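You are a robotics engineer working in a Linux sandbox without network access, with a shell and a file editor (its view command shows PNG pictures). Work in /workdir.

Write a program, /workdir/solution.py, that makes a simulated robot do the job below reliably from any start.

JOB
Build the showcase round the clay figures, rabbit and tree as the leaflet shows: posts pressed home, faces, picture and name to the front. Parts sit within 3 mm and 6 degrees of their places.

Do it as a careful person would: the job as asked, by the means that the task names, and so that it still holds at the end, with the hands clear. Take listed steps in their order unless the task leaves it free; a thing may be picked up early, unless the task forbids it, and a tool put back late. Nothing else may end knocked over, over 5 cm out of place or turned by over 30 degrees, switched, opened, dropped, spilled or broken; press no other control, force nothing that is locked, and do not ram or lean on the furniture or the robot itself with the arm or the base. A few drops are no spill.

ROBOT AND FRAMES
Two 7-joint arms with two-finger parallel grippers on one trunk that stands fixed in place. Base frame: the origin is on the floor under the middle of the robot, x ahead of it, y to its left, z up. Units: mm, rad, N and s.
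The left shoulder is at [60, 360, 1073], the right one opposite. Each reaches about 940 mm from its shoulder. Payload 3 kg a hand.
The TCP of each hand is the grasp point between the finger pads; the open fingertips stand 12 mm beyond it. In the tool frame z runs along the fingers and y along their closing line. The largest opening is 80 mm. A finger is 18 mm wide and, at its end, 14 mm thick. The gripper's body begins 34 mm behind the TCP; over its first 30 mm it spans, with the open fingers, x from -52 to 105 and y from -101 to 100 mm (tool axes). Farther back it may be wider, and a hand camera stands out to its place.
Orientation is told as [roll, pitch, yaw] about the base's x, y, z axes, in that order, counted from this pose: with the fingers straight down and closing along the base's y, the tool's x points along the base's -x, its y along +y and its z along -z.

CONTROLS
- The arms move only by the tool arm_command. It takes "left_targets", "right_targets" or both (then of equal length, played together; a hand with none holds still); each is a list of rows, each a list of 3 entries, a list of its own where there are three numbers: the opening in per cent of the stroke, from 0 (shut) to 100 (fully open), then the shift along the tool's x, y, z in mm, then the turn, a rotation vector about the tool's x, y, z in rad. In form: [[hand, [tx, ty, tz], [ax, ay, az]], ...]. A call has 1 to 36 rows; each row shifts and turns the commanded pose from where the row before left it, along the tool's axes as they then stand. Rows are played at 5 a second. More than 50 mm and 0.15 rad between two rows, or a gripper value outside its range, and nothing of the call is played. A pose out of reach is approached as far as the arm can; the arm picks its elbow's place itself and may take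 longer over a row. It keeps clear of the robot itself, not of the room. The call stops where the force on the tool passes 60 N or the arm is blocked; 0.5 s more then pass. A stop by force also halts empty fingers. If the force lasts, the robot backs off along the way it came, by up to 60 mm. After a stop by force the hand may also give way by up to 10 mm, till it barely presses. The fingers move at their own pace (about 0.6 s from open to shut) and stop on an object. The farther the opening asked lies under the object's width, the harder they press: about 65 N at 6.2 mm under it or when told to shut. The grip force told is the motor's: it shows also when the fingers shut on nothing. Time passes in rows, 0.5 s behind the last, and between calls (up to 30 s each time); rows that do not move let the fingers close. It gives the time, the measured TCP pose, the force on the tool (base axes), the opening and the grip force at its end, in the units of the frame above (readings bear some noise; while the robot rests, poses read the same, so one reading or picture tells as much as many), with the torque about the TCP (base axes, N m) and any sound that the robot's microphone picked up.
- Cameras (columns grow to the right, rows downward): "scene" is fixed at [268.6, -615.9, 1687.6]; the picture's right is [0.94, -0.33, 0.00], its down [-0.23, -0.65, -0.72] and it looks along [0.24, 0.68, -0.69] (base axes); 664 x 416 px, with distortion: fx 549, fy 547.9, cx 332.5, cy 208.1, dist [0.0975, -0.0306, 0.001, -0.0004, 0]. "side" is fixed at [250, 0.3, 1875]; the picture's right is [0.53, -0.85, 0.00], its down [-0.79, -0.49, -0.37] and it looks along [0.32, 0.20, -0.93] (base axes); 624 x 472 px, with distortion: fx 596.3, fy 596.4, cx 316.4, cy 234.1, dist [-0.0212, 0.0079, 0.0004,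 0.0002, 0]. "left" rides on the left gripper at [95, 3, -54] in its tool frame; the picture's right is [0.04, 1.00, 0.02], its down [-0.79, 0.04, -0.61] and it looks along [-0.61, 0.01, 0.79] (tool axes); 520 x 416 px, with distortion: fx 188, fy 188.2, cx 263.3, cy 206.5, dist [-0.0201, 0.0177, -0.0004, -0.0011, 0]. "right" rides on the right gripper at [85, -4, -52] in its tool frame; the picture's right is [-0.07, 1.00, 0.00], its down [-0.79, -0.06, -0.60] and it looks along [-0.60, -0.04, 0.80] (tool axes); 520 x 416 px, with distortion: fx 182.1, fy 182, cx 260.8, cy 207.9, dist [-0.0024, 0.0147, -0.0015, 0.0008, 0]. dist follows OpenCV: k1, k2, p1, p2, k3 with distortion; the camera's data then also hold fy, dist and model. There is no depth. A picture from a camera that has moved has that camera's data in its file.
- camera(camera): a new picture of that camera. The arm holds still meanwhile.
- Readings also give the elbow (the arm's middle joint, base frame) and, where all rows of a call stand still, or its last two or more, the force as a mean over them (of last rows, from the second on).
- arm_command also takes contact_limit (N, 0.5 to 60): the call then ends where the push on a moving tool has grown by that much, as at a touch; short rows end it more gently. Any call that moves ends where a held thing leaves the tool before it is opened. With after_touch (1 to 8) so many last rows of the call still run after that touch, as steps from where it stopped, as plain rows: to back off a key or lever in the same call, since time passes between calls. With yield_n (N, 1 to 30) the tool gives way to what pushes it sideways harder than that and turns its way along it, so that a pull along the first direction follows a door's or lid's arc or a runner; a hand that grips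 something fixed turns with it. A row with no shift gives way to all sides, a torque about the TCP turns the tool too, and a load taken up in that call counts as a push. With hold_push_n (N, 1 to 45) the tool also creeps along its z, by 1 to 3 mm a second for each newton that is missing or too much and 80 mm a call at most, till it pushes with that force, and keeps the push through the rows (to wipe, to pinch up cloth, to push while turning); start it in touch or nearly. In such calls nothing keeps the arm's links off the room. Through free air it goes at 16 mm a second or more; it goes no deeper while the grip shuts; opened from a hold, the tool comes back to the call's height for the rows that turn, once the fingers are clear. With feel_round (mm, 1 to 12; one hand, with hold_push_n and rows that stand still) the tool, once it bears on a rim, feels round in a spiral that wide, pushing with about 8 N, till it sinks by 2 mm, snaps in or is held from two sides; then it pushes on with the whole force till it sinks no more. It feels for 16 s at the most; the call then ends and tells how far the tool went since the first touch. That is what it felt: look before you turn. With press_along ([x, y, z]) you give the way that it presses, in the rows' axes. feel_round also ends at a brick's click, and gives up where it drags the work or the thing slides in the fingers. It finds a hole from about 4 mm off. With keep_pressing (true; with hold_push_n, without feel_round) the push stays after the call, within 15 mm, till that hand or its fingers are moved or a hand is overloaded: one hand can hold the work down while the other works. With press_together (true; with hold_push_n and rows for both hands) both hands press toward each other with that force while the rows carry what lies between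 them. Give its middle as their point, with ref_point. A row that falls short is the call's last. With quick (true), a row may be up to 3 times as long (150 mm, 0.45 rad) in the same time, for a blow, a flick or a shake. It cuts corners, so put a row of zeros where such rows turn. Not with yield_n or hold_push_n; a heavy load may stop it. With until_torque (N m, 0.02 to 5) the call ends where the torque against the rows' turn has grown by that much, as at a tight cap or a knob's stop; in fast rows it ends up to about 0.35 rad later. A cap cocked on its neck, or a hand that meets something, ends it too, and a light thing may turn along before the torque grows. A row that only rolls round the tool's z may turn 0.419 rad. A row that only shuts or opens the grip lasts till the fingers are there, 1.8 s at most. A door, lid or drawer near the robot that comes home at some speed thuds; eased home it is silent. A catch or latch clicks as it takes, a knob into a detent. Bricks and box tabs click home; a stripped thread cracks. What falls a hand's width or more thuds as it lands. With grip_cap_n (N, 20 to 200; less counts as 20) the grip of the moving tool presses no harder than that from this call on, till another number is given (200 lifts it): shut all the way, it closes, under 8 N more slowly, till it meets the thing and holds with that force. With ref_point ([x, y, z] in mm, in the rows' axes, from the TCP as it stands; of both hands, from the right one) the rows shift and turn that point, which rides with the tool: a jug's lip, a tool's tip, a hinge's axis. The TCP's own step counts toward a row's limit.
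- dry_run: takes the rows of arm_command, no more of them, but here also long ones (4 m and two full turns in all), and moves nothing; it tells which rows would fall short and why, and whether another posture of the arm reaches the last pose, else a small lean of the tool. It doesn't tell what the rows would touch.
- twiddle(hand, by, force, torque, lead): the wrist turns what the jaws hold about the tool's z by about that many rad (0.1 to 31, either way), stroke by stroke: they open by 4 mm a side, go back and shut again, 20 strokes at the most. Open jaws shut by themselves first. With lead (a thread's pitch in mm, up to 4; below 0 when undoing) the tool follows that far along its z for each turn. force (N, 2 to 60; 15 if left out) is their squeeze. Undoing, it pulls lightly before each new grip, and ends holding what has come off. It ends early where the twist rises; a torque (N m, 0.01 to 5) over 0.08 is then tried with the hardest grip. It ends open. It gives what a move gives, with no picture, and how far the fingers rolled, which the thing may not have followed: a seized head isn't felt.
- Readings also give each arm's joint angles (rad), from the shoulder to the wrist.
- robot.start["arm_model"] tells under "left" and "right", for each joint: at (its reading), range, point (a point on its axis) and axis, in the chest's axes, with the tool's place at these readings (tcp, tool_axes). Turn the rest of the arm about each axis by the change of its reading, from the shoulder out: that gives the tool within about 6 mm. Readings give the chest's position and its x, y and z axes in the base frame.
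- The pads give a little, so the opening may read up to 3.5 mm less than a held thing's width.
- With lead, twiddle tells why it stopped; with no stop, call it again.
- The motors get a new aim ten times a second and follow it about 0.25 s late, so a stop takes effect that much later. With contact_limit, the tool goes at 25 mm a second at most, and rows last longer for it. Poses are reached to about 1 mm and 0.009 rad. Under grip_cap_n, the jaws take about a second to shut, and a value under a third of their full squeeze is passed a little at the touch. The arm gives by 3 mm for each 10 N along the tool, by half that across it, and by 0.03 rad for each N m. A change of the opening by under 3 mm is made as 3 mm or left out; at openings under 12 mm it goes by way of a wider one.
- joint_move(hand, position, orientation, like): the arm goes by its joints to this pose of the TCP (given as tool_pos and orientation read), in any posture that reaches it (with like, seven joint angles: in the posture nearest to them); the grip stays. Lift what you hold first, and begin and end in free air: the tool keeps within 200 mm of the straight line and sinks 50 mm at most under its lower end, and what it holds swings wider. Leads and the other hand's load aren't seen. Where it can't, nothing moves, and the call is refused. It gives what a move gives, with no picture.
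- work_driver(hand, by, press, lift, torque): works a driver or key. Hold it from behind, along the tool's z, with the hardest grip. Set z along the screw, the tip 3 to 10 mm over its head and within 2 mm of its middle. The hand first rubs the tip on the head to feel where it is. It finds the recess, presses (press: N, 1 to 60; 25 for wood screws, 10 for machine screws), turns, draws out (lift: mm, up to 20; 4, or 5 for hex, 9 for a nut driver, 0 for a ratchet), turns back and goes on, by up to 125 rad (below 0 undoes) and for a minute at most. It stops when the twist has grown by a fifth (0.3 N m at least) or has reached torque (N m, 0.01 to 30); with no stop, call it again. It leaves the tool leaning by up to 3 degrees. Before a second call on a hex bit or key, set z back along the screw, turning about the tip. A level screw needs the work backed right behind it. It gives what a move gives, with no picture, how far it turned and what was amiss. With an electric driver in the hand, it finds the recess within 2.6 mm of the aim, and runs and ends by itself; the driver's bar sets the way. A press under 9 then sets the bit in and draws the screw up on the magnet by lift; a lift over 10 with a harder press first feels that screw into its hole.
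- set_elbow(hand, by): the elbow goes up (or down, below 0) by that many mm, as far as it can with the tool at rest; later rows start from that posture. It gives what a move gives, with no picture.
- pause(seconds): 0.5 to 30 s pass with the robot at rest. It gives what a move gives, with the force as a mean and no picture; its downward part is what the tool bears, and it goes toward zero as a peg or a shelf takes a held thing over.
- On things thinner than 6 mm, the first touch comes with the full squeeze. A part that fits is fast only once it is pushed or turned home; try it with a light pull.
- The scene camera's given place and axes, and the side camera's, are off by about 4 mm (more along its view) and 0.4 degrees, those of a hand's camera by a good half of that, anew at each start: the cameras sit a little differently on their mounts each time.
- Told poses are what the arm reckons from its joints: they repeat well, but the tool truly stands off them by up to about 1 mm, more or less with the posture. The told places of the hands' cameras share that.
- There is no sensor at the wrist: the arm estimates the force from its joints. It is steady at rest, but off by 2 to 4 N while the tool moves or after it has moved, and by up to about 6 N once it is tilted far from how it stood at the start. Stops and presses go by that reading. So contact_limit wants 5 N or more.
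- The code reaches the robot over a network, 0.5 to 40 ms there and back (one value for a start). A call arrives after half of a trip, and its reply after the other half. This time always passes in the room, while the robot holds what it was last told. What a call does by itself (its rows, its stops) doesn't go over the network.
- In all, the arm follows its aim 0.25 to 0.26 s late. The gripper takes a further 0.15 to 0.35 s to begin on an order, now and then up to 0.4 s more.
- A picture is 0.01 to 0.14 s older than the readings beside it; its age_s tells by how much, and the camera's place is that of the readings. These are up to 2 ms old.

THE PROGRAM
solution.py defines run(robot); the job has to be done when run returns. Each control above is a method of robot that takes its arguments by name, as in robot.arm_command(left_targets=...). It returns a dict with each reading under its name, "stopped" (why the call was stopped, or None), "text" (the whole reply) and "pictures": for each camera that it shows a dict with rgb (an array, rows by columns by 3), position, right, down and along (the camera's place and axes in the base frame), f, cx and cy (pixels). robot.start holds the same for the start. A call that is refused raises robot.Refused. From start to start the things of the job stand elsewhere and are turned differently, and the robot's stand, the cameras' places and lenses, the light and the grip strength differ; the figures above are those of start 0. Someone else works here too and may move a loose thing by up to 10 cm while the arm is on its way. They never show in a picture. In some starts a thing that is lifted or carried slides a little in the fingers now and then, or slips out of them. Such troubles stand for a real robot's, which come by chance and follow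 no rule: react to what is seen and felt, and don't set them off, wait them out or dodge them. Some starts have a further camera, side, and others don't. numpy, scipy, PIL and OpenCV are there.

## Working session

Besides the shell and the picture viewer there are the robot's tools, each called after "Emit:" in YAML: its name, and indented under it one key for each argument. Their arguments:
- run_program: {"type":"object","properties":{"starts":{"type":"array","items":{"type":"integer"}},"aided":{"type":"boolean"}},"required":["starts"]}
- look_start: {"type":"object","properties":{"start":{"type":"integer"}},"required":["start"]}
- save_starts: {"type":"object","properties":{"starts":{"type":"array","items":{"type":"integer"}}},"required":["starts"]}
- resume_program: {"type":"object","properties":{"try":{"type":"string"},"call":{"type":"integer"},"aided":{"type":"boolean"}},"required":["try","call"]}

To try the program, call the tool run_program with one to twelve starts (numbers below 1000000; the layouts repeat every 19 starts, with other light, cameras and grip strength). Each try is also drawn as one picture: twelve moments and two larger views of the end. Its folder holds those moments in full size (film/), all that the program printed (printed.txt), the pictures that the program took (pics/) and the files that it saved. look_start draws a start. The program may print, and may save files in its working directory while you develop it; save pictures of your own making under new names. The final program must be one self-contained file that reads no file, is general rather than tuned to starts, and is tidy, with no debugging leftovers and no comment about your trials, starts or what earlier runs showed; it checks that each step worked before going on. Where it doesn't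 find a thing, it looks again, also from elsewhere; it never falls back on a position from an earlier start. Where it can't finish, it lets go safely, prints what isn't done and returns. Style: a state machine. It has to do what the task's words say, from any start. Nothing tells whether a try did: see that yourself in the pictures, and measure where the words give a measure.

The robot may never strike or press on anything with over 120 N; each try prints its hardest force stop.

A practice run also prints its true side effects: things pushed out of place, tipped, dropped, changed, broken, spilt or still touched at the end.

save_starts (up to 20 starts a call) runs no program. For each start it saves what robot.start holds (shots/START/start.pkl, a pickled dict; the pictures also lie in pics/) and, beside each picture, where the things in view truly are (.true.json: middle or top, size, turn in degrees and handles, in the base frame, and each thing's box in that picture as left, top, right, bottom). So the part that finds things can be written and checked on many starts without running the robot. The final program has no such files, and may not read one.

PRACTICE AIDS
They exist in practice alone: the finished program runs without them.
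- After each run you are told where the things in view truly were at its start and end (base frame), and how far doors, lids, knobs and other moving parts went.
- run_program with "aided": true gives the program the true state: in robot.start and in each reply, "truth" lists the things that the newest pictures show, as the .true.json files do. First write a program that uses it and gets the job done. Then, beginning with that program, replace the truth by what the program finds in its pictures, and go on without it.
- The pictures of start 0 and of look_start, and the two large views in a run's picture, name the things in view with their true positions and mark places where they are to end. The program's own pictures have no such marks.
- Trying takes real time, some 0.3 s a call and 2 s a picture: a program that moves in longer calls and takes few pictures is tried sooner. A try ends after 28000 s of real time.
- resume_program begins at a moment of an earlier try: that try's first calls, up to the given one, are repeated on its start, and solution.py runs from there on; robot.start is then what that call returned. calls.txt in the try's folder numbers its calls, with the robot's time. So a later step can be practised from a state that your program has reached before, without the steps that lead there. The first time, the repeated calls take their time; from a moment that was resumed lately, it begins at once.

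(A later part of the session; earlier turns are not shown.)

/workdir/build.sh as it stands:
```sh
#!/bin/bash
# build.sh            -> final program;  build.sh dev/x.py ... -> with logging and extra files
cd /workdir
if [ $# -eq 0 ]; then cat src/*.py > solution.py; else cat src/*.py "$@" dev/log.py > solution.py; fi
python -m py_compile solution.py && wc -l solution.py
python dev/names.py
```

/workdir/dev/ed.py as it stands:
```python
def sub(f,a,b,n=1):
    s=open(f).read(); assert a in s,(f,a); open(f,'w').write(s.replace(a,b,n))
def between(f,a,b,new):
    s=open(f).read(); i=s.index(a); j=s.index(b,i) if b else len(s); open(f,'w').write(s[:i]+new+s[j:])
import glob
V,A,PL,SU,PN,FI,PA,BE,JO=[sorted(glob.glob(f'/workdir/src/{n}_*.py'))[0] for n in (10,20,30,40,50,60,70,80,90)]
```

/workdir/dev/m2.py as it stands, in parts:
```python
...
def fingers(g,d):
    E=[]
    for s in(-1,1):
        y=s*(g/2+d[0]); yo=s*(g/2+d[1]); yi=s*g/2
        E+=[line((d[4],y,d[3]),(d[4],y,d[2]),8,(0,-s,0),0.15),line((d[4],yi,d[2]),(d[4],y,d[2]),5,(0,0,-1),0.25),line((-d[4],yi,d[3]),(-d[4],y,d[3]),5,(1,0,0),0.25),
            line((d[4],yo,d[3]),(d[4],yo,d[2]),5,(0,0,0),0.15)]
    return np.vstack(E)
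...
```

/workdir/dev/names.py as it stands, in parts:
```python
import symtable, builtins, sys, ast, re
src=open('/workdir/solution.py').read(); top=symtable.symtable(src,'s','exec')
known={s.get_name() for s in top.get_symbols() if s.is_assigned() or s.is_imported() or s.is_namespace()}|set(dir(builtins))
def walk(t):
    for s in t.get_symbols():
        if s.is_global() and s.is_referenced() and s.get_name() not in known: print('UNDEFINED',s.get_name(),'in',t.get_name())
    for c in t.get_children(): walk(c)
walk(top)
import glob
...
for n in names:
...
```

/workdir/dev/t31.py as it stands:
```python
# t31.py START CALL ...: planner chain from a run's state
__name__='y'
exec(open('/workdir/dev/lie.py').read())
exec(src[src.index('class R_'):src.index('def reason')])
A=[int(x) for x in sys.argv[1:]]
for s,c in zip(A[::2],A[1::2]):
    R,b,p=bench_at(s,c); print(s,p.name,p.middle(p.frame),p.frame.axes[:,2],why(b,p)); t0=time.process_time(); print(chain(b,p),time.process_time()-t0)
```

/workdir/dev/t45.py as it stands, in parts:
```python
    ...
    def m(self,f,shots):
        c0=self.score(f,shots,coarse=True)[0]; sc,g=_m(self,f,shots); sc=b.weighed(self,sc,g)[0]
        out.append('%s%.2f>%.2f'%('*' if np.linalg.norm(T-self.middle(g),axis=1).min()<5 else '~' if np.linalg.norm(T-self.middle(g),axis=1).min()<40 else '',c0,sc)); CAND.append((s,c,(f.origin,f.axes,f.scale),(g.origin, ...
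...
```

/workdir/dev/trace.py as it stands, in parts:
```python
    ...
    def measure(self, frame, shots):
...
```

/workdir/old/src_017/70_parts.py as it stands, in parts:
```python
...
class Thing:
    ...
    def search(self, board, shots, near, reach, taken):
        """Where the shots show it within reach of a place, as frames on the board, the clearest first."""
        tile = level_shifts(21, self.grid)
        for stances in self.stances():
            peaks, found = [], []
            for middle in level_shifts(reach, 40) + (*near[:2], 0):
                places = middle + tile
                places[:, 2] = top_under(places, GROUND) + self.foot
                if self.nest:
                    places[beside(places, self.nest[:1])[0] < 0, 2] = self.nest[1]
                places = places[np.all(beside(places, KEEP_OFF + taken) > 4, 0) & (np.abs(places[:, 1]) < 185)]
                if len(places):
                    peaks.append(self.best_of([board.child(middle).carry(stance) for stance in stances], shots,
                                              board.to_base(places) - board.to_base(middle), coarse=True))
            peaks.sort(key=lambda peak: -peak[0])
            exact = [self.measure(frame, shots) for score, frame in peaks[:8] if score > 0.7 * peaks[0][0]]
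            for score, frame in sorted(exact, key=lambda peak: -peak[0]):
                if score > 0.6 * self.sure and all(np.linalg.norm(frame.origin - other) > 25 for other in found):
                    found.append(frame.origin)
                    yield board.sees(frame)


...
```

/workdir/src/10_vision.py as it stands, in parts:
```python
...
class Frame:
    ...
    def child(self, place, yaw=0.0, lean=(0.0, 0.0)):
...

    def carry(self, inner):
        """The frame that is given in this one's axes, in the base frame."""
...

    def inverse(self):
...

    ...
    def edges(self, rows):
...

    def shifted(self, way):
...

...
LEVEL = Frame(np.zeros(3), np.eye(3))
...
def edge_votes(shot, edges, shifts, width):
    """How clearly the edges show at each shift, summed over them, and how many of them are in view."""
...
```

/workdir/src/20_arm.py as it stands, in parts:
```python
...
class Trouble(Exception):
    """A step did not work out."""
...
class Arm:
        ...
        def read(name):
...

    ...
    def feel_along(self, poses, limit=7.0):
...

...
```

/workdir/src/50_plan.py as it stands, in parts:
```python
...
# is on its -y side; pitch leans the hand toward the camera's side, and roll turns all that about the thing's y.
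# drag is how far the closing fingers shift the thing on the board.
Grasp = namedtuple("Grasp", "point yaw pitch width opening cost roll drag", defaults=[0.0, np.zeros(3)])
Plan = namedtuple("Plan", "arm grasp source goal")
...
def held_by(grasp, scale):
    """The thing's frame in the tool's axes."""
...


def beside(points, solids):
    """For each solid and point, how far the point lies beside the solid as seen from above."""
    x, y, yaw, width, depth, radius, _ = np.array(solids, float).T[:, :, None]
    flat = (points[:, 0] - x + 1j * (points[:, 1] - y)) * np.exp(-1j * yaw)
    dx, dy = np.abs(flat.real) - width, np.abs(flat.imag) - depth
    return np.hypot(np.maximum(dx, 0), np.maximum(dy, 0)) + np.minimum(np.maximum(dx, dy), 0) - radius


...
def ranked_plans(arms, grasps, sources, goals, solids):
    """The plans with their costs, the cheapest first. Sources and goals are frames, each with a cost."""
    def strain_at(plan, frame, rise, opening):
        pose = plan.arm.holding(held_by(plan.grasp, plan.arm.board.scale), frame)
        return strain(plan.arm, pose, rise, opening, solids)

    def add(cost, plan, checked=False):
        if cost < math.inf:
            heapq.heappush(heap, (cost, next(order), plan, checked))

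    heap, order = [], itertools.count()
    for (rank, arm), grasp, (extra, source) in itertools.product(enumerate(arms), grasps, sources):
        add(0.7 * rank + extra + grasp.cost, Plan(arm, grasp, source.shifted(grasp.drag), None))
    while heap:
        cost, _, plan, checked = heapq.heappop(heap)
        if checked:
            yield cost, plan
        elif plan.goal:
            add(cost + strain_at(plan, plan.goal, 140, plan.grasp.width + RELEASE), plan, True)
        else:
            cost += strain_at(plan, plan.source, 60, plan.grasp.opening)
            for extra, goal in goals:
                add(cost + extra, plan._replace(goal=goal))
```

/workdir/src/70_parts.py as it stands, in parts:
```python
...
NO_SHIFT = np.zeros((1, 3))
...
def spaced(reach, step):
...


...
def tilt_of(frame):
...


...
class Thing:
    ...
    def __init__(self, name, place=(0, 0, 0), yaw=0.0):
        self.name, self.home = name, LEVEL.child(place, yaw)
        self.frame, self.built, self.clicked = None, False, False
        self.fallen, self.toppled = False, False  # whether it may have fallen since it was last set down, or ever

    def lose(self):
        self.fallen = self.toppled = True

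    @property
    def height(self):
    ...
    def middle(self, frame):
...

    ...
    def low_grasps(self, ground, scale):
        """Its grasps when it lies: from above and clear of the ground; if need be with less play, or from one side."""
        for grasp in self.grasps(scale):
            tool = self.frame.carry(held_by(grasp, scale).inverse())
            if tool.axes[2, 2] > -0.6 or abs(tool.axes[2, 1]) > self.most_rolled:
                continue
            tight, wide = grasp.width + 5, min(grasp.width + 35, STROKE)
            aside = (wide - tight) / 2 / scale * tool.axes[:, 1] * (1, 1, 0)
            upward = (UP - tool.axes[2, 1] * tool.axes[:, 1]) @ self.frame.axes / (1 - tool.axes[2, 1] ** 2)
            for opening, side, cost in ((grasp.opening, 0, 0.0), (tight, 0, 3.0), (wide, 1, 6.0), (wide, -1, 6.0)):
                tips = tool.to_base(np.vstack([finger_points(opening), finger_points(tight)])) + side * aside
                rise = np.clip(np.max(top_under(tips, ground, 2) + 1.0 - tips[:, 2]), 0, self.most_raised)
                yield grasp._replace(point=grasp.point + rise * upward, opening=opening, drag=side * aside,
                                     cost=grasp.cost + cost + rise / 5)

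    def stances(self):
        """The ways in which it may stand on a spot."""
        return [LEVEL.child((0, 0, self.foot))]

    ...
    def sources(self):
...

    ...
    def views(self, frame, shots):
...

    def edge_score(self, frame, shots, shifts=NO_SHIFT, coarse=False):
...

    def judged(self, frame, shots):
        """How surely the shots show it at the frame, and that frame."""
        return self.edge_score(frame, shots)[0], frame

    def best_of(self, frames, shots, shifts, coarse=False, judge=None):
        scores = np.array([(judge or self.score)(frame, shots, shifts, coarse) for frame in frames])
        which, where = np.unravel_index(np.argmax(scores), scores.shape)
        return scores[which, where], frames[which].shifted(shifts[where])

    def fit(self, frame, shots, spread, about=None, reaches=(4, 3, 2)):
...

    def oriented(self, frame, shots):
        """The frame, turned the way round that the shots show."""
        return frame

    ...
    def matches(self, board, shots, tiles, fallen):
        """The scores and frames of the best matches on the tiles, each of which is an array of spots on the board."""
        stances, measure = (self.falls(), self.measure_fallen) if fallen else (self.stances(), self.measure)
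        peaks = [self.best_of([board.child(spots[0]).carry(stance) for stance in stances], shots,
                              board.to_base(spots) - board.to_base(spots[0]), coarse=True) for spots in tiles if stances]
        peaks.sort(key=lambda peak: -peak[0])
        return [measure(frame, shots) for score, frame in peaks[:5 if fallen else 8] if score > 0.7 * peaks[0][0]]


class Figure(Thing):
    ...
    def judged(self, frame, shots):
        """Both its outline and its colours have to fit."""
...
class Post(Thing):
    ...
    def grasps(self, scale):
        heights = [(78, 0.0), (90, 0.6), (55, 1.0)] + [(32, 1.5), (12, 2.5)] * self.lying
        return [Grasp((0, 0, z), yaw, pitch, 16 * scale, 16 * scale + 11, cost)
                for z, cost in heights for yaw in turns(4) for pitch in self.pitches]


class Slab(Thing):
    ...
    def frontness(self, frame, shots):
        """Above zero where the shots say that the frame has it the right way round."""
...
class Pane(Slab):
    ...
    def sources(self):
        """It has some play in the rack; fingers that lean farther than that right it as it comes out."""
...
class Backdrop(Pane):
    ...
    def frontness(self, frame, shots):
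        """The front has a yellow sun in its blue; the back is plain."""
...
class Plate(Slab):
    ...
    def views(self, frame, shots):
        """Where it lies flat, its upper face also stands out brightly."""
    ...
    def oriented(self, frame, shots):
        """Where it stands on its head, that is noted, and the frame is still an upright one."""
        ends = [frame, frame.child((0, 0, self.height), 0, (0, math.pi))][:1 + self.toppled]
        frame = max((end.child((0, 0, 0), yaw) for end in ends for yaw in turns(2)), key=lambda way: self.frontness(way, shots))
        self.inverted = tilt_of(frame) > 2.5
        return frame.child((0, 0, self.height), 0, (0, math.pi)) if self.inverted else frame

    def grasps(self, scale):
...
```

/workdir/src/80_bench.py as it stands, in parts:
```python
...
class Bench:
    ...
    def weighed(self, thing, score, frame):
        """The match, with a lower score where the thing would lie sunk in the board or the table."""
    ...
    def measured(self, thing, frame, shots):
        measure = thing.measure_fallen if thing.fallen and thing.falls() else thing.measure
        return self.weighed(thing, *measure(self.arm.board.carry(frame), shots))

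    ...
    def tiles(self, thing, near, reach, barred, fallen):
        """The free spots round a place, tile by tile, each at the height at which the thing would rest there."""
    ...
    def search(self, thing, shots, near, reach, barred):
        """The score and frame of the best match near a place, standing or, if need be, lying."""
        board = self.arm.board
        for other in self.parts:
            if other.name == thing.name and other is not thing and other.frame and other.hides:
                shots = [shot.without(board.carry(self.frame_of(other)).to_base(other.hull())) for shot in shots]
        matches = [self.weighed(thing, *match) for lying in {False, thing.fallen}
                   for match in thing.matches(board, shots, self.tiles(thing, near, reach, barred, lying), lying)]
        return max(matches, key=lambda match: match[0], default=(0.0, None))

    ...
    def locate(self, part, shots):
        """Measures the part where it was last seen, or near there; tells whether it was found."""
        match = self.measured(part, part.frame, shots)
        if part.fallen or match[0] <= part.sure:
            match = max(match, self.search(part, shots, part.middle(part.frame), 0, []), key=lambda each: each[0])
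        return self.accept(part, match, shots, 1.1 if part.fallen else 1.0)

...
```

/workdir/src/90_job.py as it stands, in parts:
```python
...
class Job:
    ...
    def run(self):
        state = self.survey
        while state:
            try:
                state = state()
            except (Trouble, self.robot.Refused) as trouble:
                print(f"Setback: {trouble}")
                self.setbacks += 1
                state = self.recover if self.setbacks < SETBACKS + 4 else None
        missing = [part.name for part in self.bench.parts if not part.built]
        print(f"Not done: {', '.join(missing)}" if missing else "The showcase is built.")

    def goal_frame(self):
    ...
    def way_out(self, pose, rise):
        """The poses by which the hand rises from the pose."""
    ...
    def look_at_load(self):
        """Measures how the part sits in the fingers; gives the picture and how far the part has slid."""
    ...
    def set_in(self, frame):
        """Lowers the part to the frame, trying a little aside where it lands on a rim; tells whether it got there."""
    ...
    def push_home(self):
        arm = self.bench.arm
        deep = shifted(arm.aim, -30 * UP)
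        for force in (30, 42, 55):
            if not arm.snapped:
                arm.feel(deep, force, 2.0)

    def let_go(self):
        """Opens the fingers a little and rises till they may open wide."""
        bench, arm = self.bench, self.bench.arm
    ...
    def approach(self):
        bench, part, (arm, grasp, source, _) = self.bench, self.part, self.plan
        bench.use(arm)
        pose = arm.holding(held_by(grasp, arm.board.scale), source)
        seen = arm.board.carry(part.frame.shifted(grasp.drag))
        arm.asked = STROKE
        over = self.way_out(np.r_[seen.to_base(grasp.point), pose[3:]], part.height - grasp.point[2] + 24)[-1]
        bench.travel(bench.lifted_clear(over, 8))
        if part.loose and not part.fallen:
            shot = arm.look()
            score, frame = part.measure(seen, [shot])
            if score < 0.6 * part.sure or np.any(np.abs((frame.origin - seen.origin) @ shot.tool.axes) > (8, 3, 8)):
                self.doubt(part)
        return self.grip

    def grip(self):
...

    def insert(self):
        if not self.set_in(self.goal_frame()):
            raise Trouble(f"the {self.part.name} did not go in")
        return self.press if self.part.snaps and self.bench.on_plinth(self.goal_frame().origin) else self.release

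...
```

```bash
cd /workdir && cat > /tmp/e.py <<'E'
exec(open('/workdir/dev/ed.py').read())
# grooves must show for a fallen post
sub(PA,'''    def stances(self):
        return [LEVEL.child((0, 0, self.foot), yaw) for yaw in spaced(0.5 * self.fallen, 0.5)]
''','''    def judged(self, frame, shots):
        """Where it has fallen, its dark grooves have to show in their own right."""
        votes, count = np.sum([edge_votes(shot, frame.edges(rows[rows[:, 6:].any(1)]), NO_SHIFT, 1.3)
                               for shot, rows in self.views(frame, shots).items()], 0)[:, 0]
        return min(self.edge_score(frame, shots)[0], votes / (count + 12) if self.fallen else 1.0), frame

    def stances(self):
        return [LEVEL.child((0, 0, self.foot), yaw) for yaw in spaced(0.5 * self.fallen, 0.5)]
''')
sub(PA,"peaks[:5 if fallen else 8]","peaks[:8]")
# sunk test only from close by
sub(BE,"        return self.weighed(thing, *measure(self.arm.board.carry(frame), shots))","        return measure(self.arm.board.carry(frame), shots)")
sub(BE,'''        matches = [self.weighed(thing, *match) for lying in {False, thing.fallen}
                   for match in thing.matches(board, shots, self.tiles(thing, near, reach, barred, lying), lying)]
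''','''        matches = [match for lying in {False, thing.fallen}
                   for match in thing.matches(board, shots, self.tiles(thing, near, reach, barred, lying), lying)]
        thing.facing = 0.0
''')
sub(BE,'''        match = self.measured(part, part.frame, shots)
        if part.fallen or match[0] <= part.sure:
            match = max(match, self.search(part, shots, part.middle(part.frame), 0, []), key=lambda each: each[0])
''','''        match = self.weighed(part, *self.measured(part, part.frame, shots))
        if part.fallen or match[0] <= part.sure:
            score, frame = self.search(part, shots, part.middle(part.frame), 0, [])
            if frame:
                match = max(match, self.weighed(part, score, frame), key=lambda each: each[0])
''')
# orientation evidence
sub(PA,'''        self.fallen, self.toppled = False, False  # whether it may have fallen since it was last set down, or ever

    def lose(self):
        self.fallen = self.toppled = True
''','''        self.fallen, self.toppled = False, False  # whether it may have fallen since it was last set down, or ever
        self.facing = 0.0  # how clearly the pictures so far have shown that the frame has it the right way round

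    def lose(self):
        self.fallen, self.toppled, self.facing = True, True, 0.0
''')
sub(PA,'''    def oriented(self, frame, shots):
        return frame.child((0, 0, 0), math.pi * (self.frontness(frame, shots) < 0))
''','''    def ways_round(self, frame):
        return [frame, frame.child((0, 0, 0), math.pi)]

    def oriented(self, frame, shots):
        ways = self.ways_round(frame)
        fronts = [self.frontness(way, shots) + self.facing * (way is frame) for way in ways]
        self.facing = min(max(fronts), 0.3)
        return ways[np.argmax(fronts)]
''')
between(PA,'''    def oriented(self, frame, shots):
        """Where it stands on its head''','''        self.inverted = tilt_of''','''    def ways_round(self, frame):
        on_head = super().ways_round(frame.child((0, 0, self.height), 0, (0, math.pi)))
        return super().ways_round(frame) + on_head * self.toppled

    def oriented(self, frame, shots):
        """Where it stands on its head, that is noted, and the frame is still an upright one."""
        frame = super().oriented(frame, shots)
''')
sub(PA,'''        self.inverted = tilt_of(frame) > 2.5
''','''        self.inverted = tilt_of(frame) > 2.5
        self.facing *= not (self.inverted or self.fallen)
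''')
# spin
sub(PN,'''# drag is how far the closing fingers shift the thing on the board.
Grasp = namedtuple("Grasp", "point yaw pitch width opening cost roll drag", defaults=[0.0, np.zeros(3)])''',
'''# spin is how far the closing fingers turn the thing about its z, and drag how far they shift it on the board.
Grasp = namedtuple("Grasp", "point yaw pitch width opening cost roll spin drag", defaults=[0.0, 0.0, np.zeros(3)])''')
sub(PN,"Plan(arm, grasp, source.shifted(grasp.drag), None)","Plan(arm, grasp, as_gripped(source, grasp), None)")
sub(PN,'''def beside(points, solids):''','''def as_gripped(frame, grasp):
    return frame.shifted(grasp.drag).child((0, 0, 0), grasp.spin)


def beside(points, solids):''')
sub(PA,"tool = self.frame.carry(held_by(grasp, scale).inverse())","tool = as_gripped(self.frame, grasp).carry(held_by(grasp, scale).inverse())")
sub(JO,"arm.board.carry(part.frame.shifted(grasp.drag))","arm.board.carry(as_gripped(part.frame, grasp))")
sub(PA,'''        return [Grasp((0, 0, z), yaw, pitch, 16 * scale, 16 * scale + 11, cost)
                for z, cost in heights for yaw in turns(4) for pitch in self.pitches]''',
'''        return [Grasp((0, 0, z), yaw, pitch, 16 * scale, 16 * scale + 11, cost + 12 * abs(spin), spin=spin)
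                for z, cost in heights for yaw in turns(4) for pitch in self.pitches for spin in spaced(0.3 * self.lying, 0.15)]''')
# job
sub(JO,'''        arm = self.bench.arm
        if arm.feel_along(self.way_out(arm.aim, 40), 30):
            raise Trouble(f"the {self.part.name} is stuck")
        arm.grip(0, self.part.squeeze)
        if self.look_at_load()[1] > 7:
            raise Trouble(f"the {self.part.name} has slid in the fingers")
        return self.carry
''','''        """Lifts the part a little; one that slides in the fingers goes back down the way it came."""
        part, arm = self.part, self.bench.arm
        way = [arm.aim, *self.way_out(arm.aim, 40)]
        if arm.feel_along(way[1:], 30):
            raise Trouble(f"the {part.name} is stuck")
        arm.grip(0, part.squeeze)
        if self.look_at_load()[1] < 7:
            return self.carry
        arm.feel_along(way[-2::-1])
        part.lose()
        self.let_go()
        raise Trouble(f"the {part.name} has slid in the fingers")
''')
sub(JO,'''    def insert(self):
        if not self.set_in(self.goal_frame()):
''','''    def insert(self):
        """A pane that is held near one end keeps to that end's groove, where a touch cannot swing it in the fingers."""
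        if not self.set_in(self.goal_frame().child((0.02 * self.plan.grasp.point[0] * self.part.guided, 0, 0))):
''')
sub(JO,"except (Trouble, self.robot.Refused) as trouble:","except (Trouble, self.robot.Refused, ValueError, cv2.error) as trouble:")
E
python /tmp/e.py && ./build.sh dev/trace.py && cat dev/lie.py | cut -c1-220 && OMP_NUM_THREADS=1 timeout 500 python dev/t31.py 392 337
```

```text
2124 solution.py
# planner check for fallen parts at random landing poses.  lie.py KIND N SEED
__n=__name__; __name__='x'
exec(open('/workdir/dev/t20.py').read())
src=open('/workdir/dev/why.py').read(); exec(src[src.index('def reason'):src.index('if __name__')]); from collections import Counter
def case(kind,rng):
    while True:
        s=int(rng.integers(19)); S=setup(s)
        if S: break
    b,steps,F,B=S
    cls={'fig':Figure,'post':Post,'plate':Plate}[kind]; p=rng.choice([q for q in b.parts if isinstance(q,cls)])
    for q in b.parts:
        b.note(q,B.carry(F[q]))
        if b.parts.index(q)<b.parts.index(p): q.built=True; q.frame=q.home
    b.stock=[]; sol=b.solids(p); low=[x for x in sol if x[6]<25]; tall=[x for x in sol if x[6]>=25]
    r={'Doll':14,'Rabbit':12,'Tree':18,'Post':8,'Plate':2}[type(p).__name__]
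    while True:
        t=max(rng.uniform(-.6,1),0); goal=p.home.origin if kind!='plate' or rng.random()<.5 else np.array([215,-45,0])
        xy=(F[p].origin*(1-t)+goal*t+rng.normal(0,35,3))*(1,1,0)
        f=p.laid(rng.uniform(0,7),rng.uniform(0,7) if kind=='fig' else np.pi*rng.integers(2)).shifted(xy)
        m=p.middle(f); ax=unit(f.axes[:,2]*(1,1,0)); L=(p.height+p.foot)/2; u=np.linspace(-L,L,15); P=m+np.outer(u,ax)
        if kind=='plate':
            P=f.to_base(p.hull()); g=top_under(P,sol,0)
            if np.ptp(g)>0 or g[0]>25: continue
            f=f.shifted(g[0]*UP)
        else:
            if beside(P,tall).min()<r: continue
            g=top_under(P,low,0); g2=top_under(P,low,r)
            best=min(((np.max(g-k*u),k) for k in np.linspace(-.5,.5,41)),key=lambda x:x[0]+abs(x[1])*.01)
            if np.max(g2-best[1]*u)>best[0]+3: continue
            f=f.nudged(Frame(m,np.eye(3)),np.r_[0,0,best[0]+r-m[2],np.cross(ax,UP)*np.arctan(best[1])])
        if np.min(b.arm.leaflet.to_local(f.to_base(p.hull()))@LEAFLET_NORMAL)>0: break
    p.frame=f; p.lose(); return s,b,p
def why(b,p):
    k=b.arm.board.scale; S=b.solids(p); best=(-999,'unreach')
    for g in p.low_grasps([s for s in S if s[6]<25],k) if p.lying else p.grasps(k):
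        for a in b.arms.values():
            r=reason(b,a,a.holding(held_by(g,k),p.sources()[0][1].shifted(g.drag)),60,g.opening,S)
            v=99 if r=='ok' else float(r.split()[1]) if r[:4] in ('room','leaf') else -999
            if v>best[0] and p.fits_hand(g,k): best=(v,'p%.2f '%g.pitch+' '.join(r.split()))
    return best[1]
def chain(b,p):
    out=[]
    for hop in range(5):
        c,plan=next(b.plans(p),NO_PLAN)
        if not plan: return False,out
        a,g,src,goal=plan; p.frame=goal; p.fallen=p.lying; b.arm=a
        out.append('%s z%d p%.2f>%s'%(a.side[0],g.point[2],g.pitch,('bed%d' if p.lying else 'up%d')%p.middle(goal)[0]))
        if p.at_home(b.plinth.frame,0): return True,out
    return False,out
if __n=='__main__':
    rng=np.random.default_rng(int(sys.argv[3])); T=Counter(); cpu=[]
    for i in range(int(sys.argv[2])):
        s,b,p=case(sys.argv[1],rng); f=p.frame; t0=time.process_time(); ok,out=chain(b,p); cpu.append(time.process_time()-t0); T[ok,len(out)]+=1
        if not ok or '-v' in sys.argv: print('OK' if ok else 'NO',i,'L%d'%s,p.name[:6],p.middle(f).round(),'ax%d'%np.degrees(np.arctan2(f.axes[1,2],f.axes[0,2])),'t%d'%np.degrees(tilt_of(f)),out,why(b,p) if not ok else '
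    print(sys.argv[1],sorted(T.items()),'cpu mean %.0f max %.0f'%(np.mean(cpu),max(cpu)))
392 post [186.12 141.    21.64] [-0.99  0.11  0.  ] p1.69 leaflet -2
(True, ['r z78 p1.11>up74']) 2.655255102
```

```bash
cd /workdir && python - <<'E'
exec(open('/workdir/dev/ed.py').read())
sub(PA,"self.facing *= not (self.inverted or self.fallen)","self.facing *= not self.inverted")
sub('dev/lie.py',"p.sources()[0][1].shifted(g.drag)","as_gripped(p.sources()[0][1],g)")
sub('dev/t45.py',"; sc=b.weighed(self,sc,g)[0]","")
E
export OMP_NUM_THREADS=1; (timeout 560 python dev/lie.py post 40 5 > /tmp/a.txt 2>&1) & timeout 560 python dev/t45.py 1; wait; cat /tmp/a.txt
```

```text
392 280 s0.63 err 2 cpu47 *0.61>0.63 *0.54>0.63 *0.53>0.63 *0.48>0.63 ~0.46>0.60 0.43>0.56
351 635 s0.62 err 6 cpu43 0.52>0.47 ~0.44>0.62 ~0.44>0.62 ~0.46>0.61 ~0.41>0.54 0.43>0.44 ~0.35>0.49 0.51>0.46
357 310 s0.57 err 11 cpu44 ~0.56>0.57 *0.46>0.57 ~0.44>0.55 0.41>0.20 0.33>0.40 0.38>0.28
351 380 s0.64 err 86 cpu45 ~0.53>0.62 ~0.48>0.62 0.46>0.25 0.46>0.63 0.45>0.44 0.44>0.38 0.35>0.43 0.38>0.02
361 481 s0.62 err 4 cpu39 *0.53>0.62 *0.47>0.62 *0.44>0.62 0.42>0.00 ~0.41>0.33 0.41>0.00 0.38>0.35
343 949 s0.50 err 6 cpu42 0.52>0.48 0.46>0.30 ~0.49>0.50 0.46>0.36 0.44>0.30 0.44>0.30 0.47>0.46 0.43>0.48
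357 960 s0.61 err 72 cpu46 *0.55>0.50 0.53>0.45 0.35>0.61 0.49>0.34 0.50>0.38 0.35>0.60 *0.48>0.51 0.35>0.29
NO 1 L9 post [109.  -7.   8.] ax79 t90 [] p1.46 room -3.9 [44 32 0 0 0 9 95] pt [ 21 89 -35]
NO 5 L5 post [137. 170.  -4.] ax4 t90 [] p-1.69 leaflet -14
NO 13 L5 post [140. 173.  -4.] ax-177 t90 [] p1.57 room -13.6 [ 5 32 0 290 125 0 0] pt [-9 25 12]
NO 23 L14 post [173. 179.  -4.] ax-1 t90 [] p-1.57 leaflet -19
post [((False, 0), 4), ((True, 1), 13), ((True, 2), 23)] cpu mean 5 max 12
```

```bash
cd /workdir && ./build.sh dev/trace.py && OMP_NUM_THREADS=1 timeout 500 python dev/mock.py 8 11 2>&1 | cut -c1-400
```

```text
2124 solution.py
8 cpu26 calls 346 pics 134 [name p r x0 z25 y0 p0.75 l0.00 r4.3 s135] The showcase is built.;  
11 cpu30 calls 363 pics 141 [rabbit l x0 z24 y38 p0.30 l0.00 r3.8 s46] [pink f r x0 z61 y240 p0.60 l0.00 r7.5 s23] [backdr l x-50 z90 y90 p-0.75 l0.28 r1.9 s17] [wide p l x0 z90 y-90 p0.00 l0.42 r10.9 s24] [name p r x0 z25 y0 p0.75 l0.00 r4.3 s204] The showcase is built.;  backdr/insert/post:-5 backdr/release/post:-5
```

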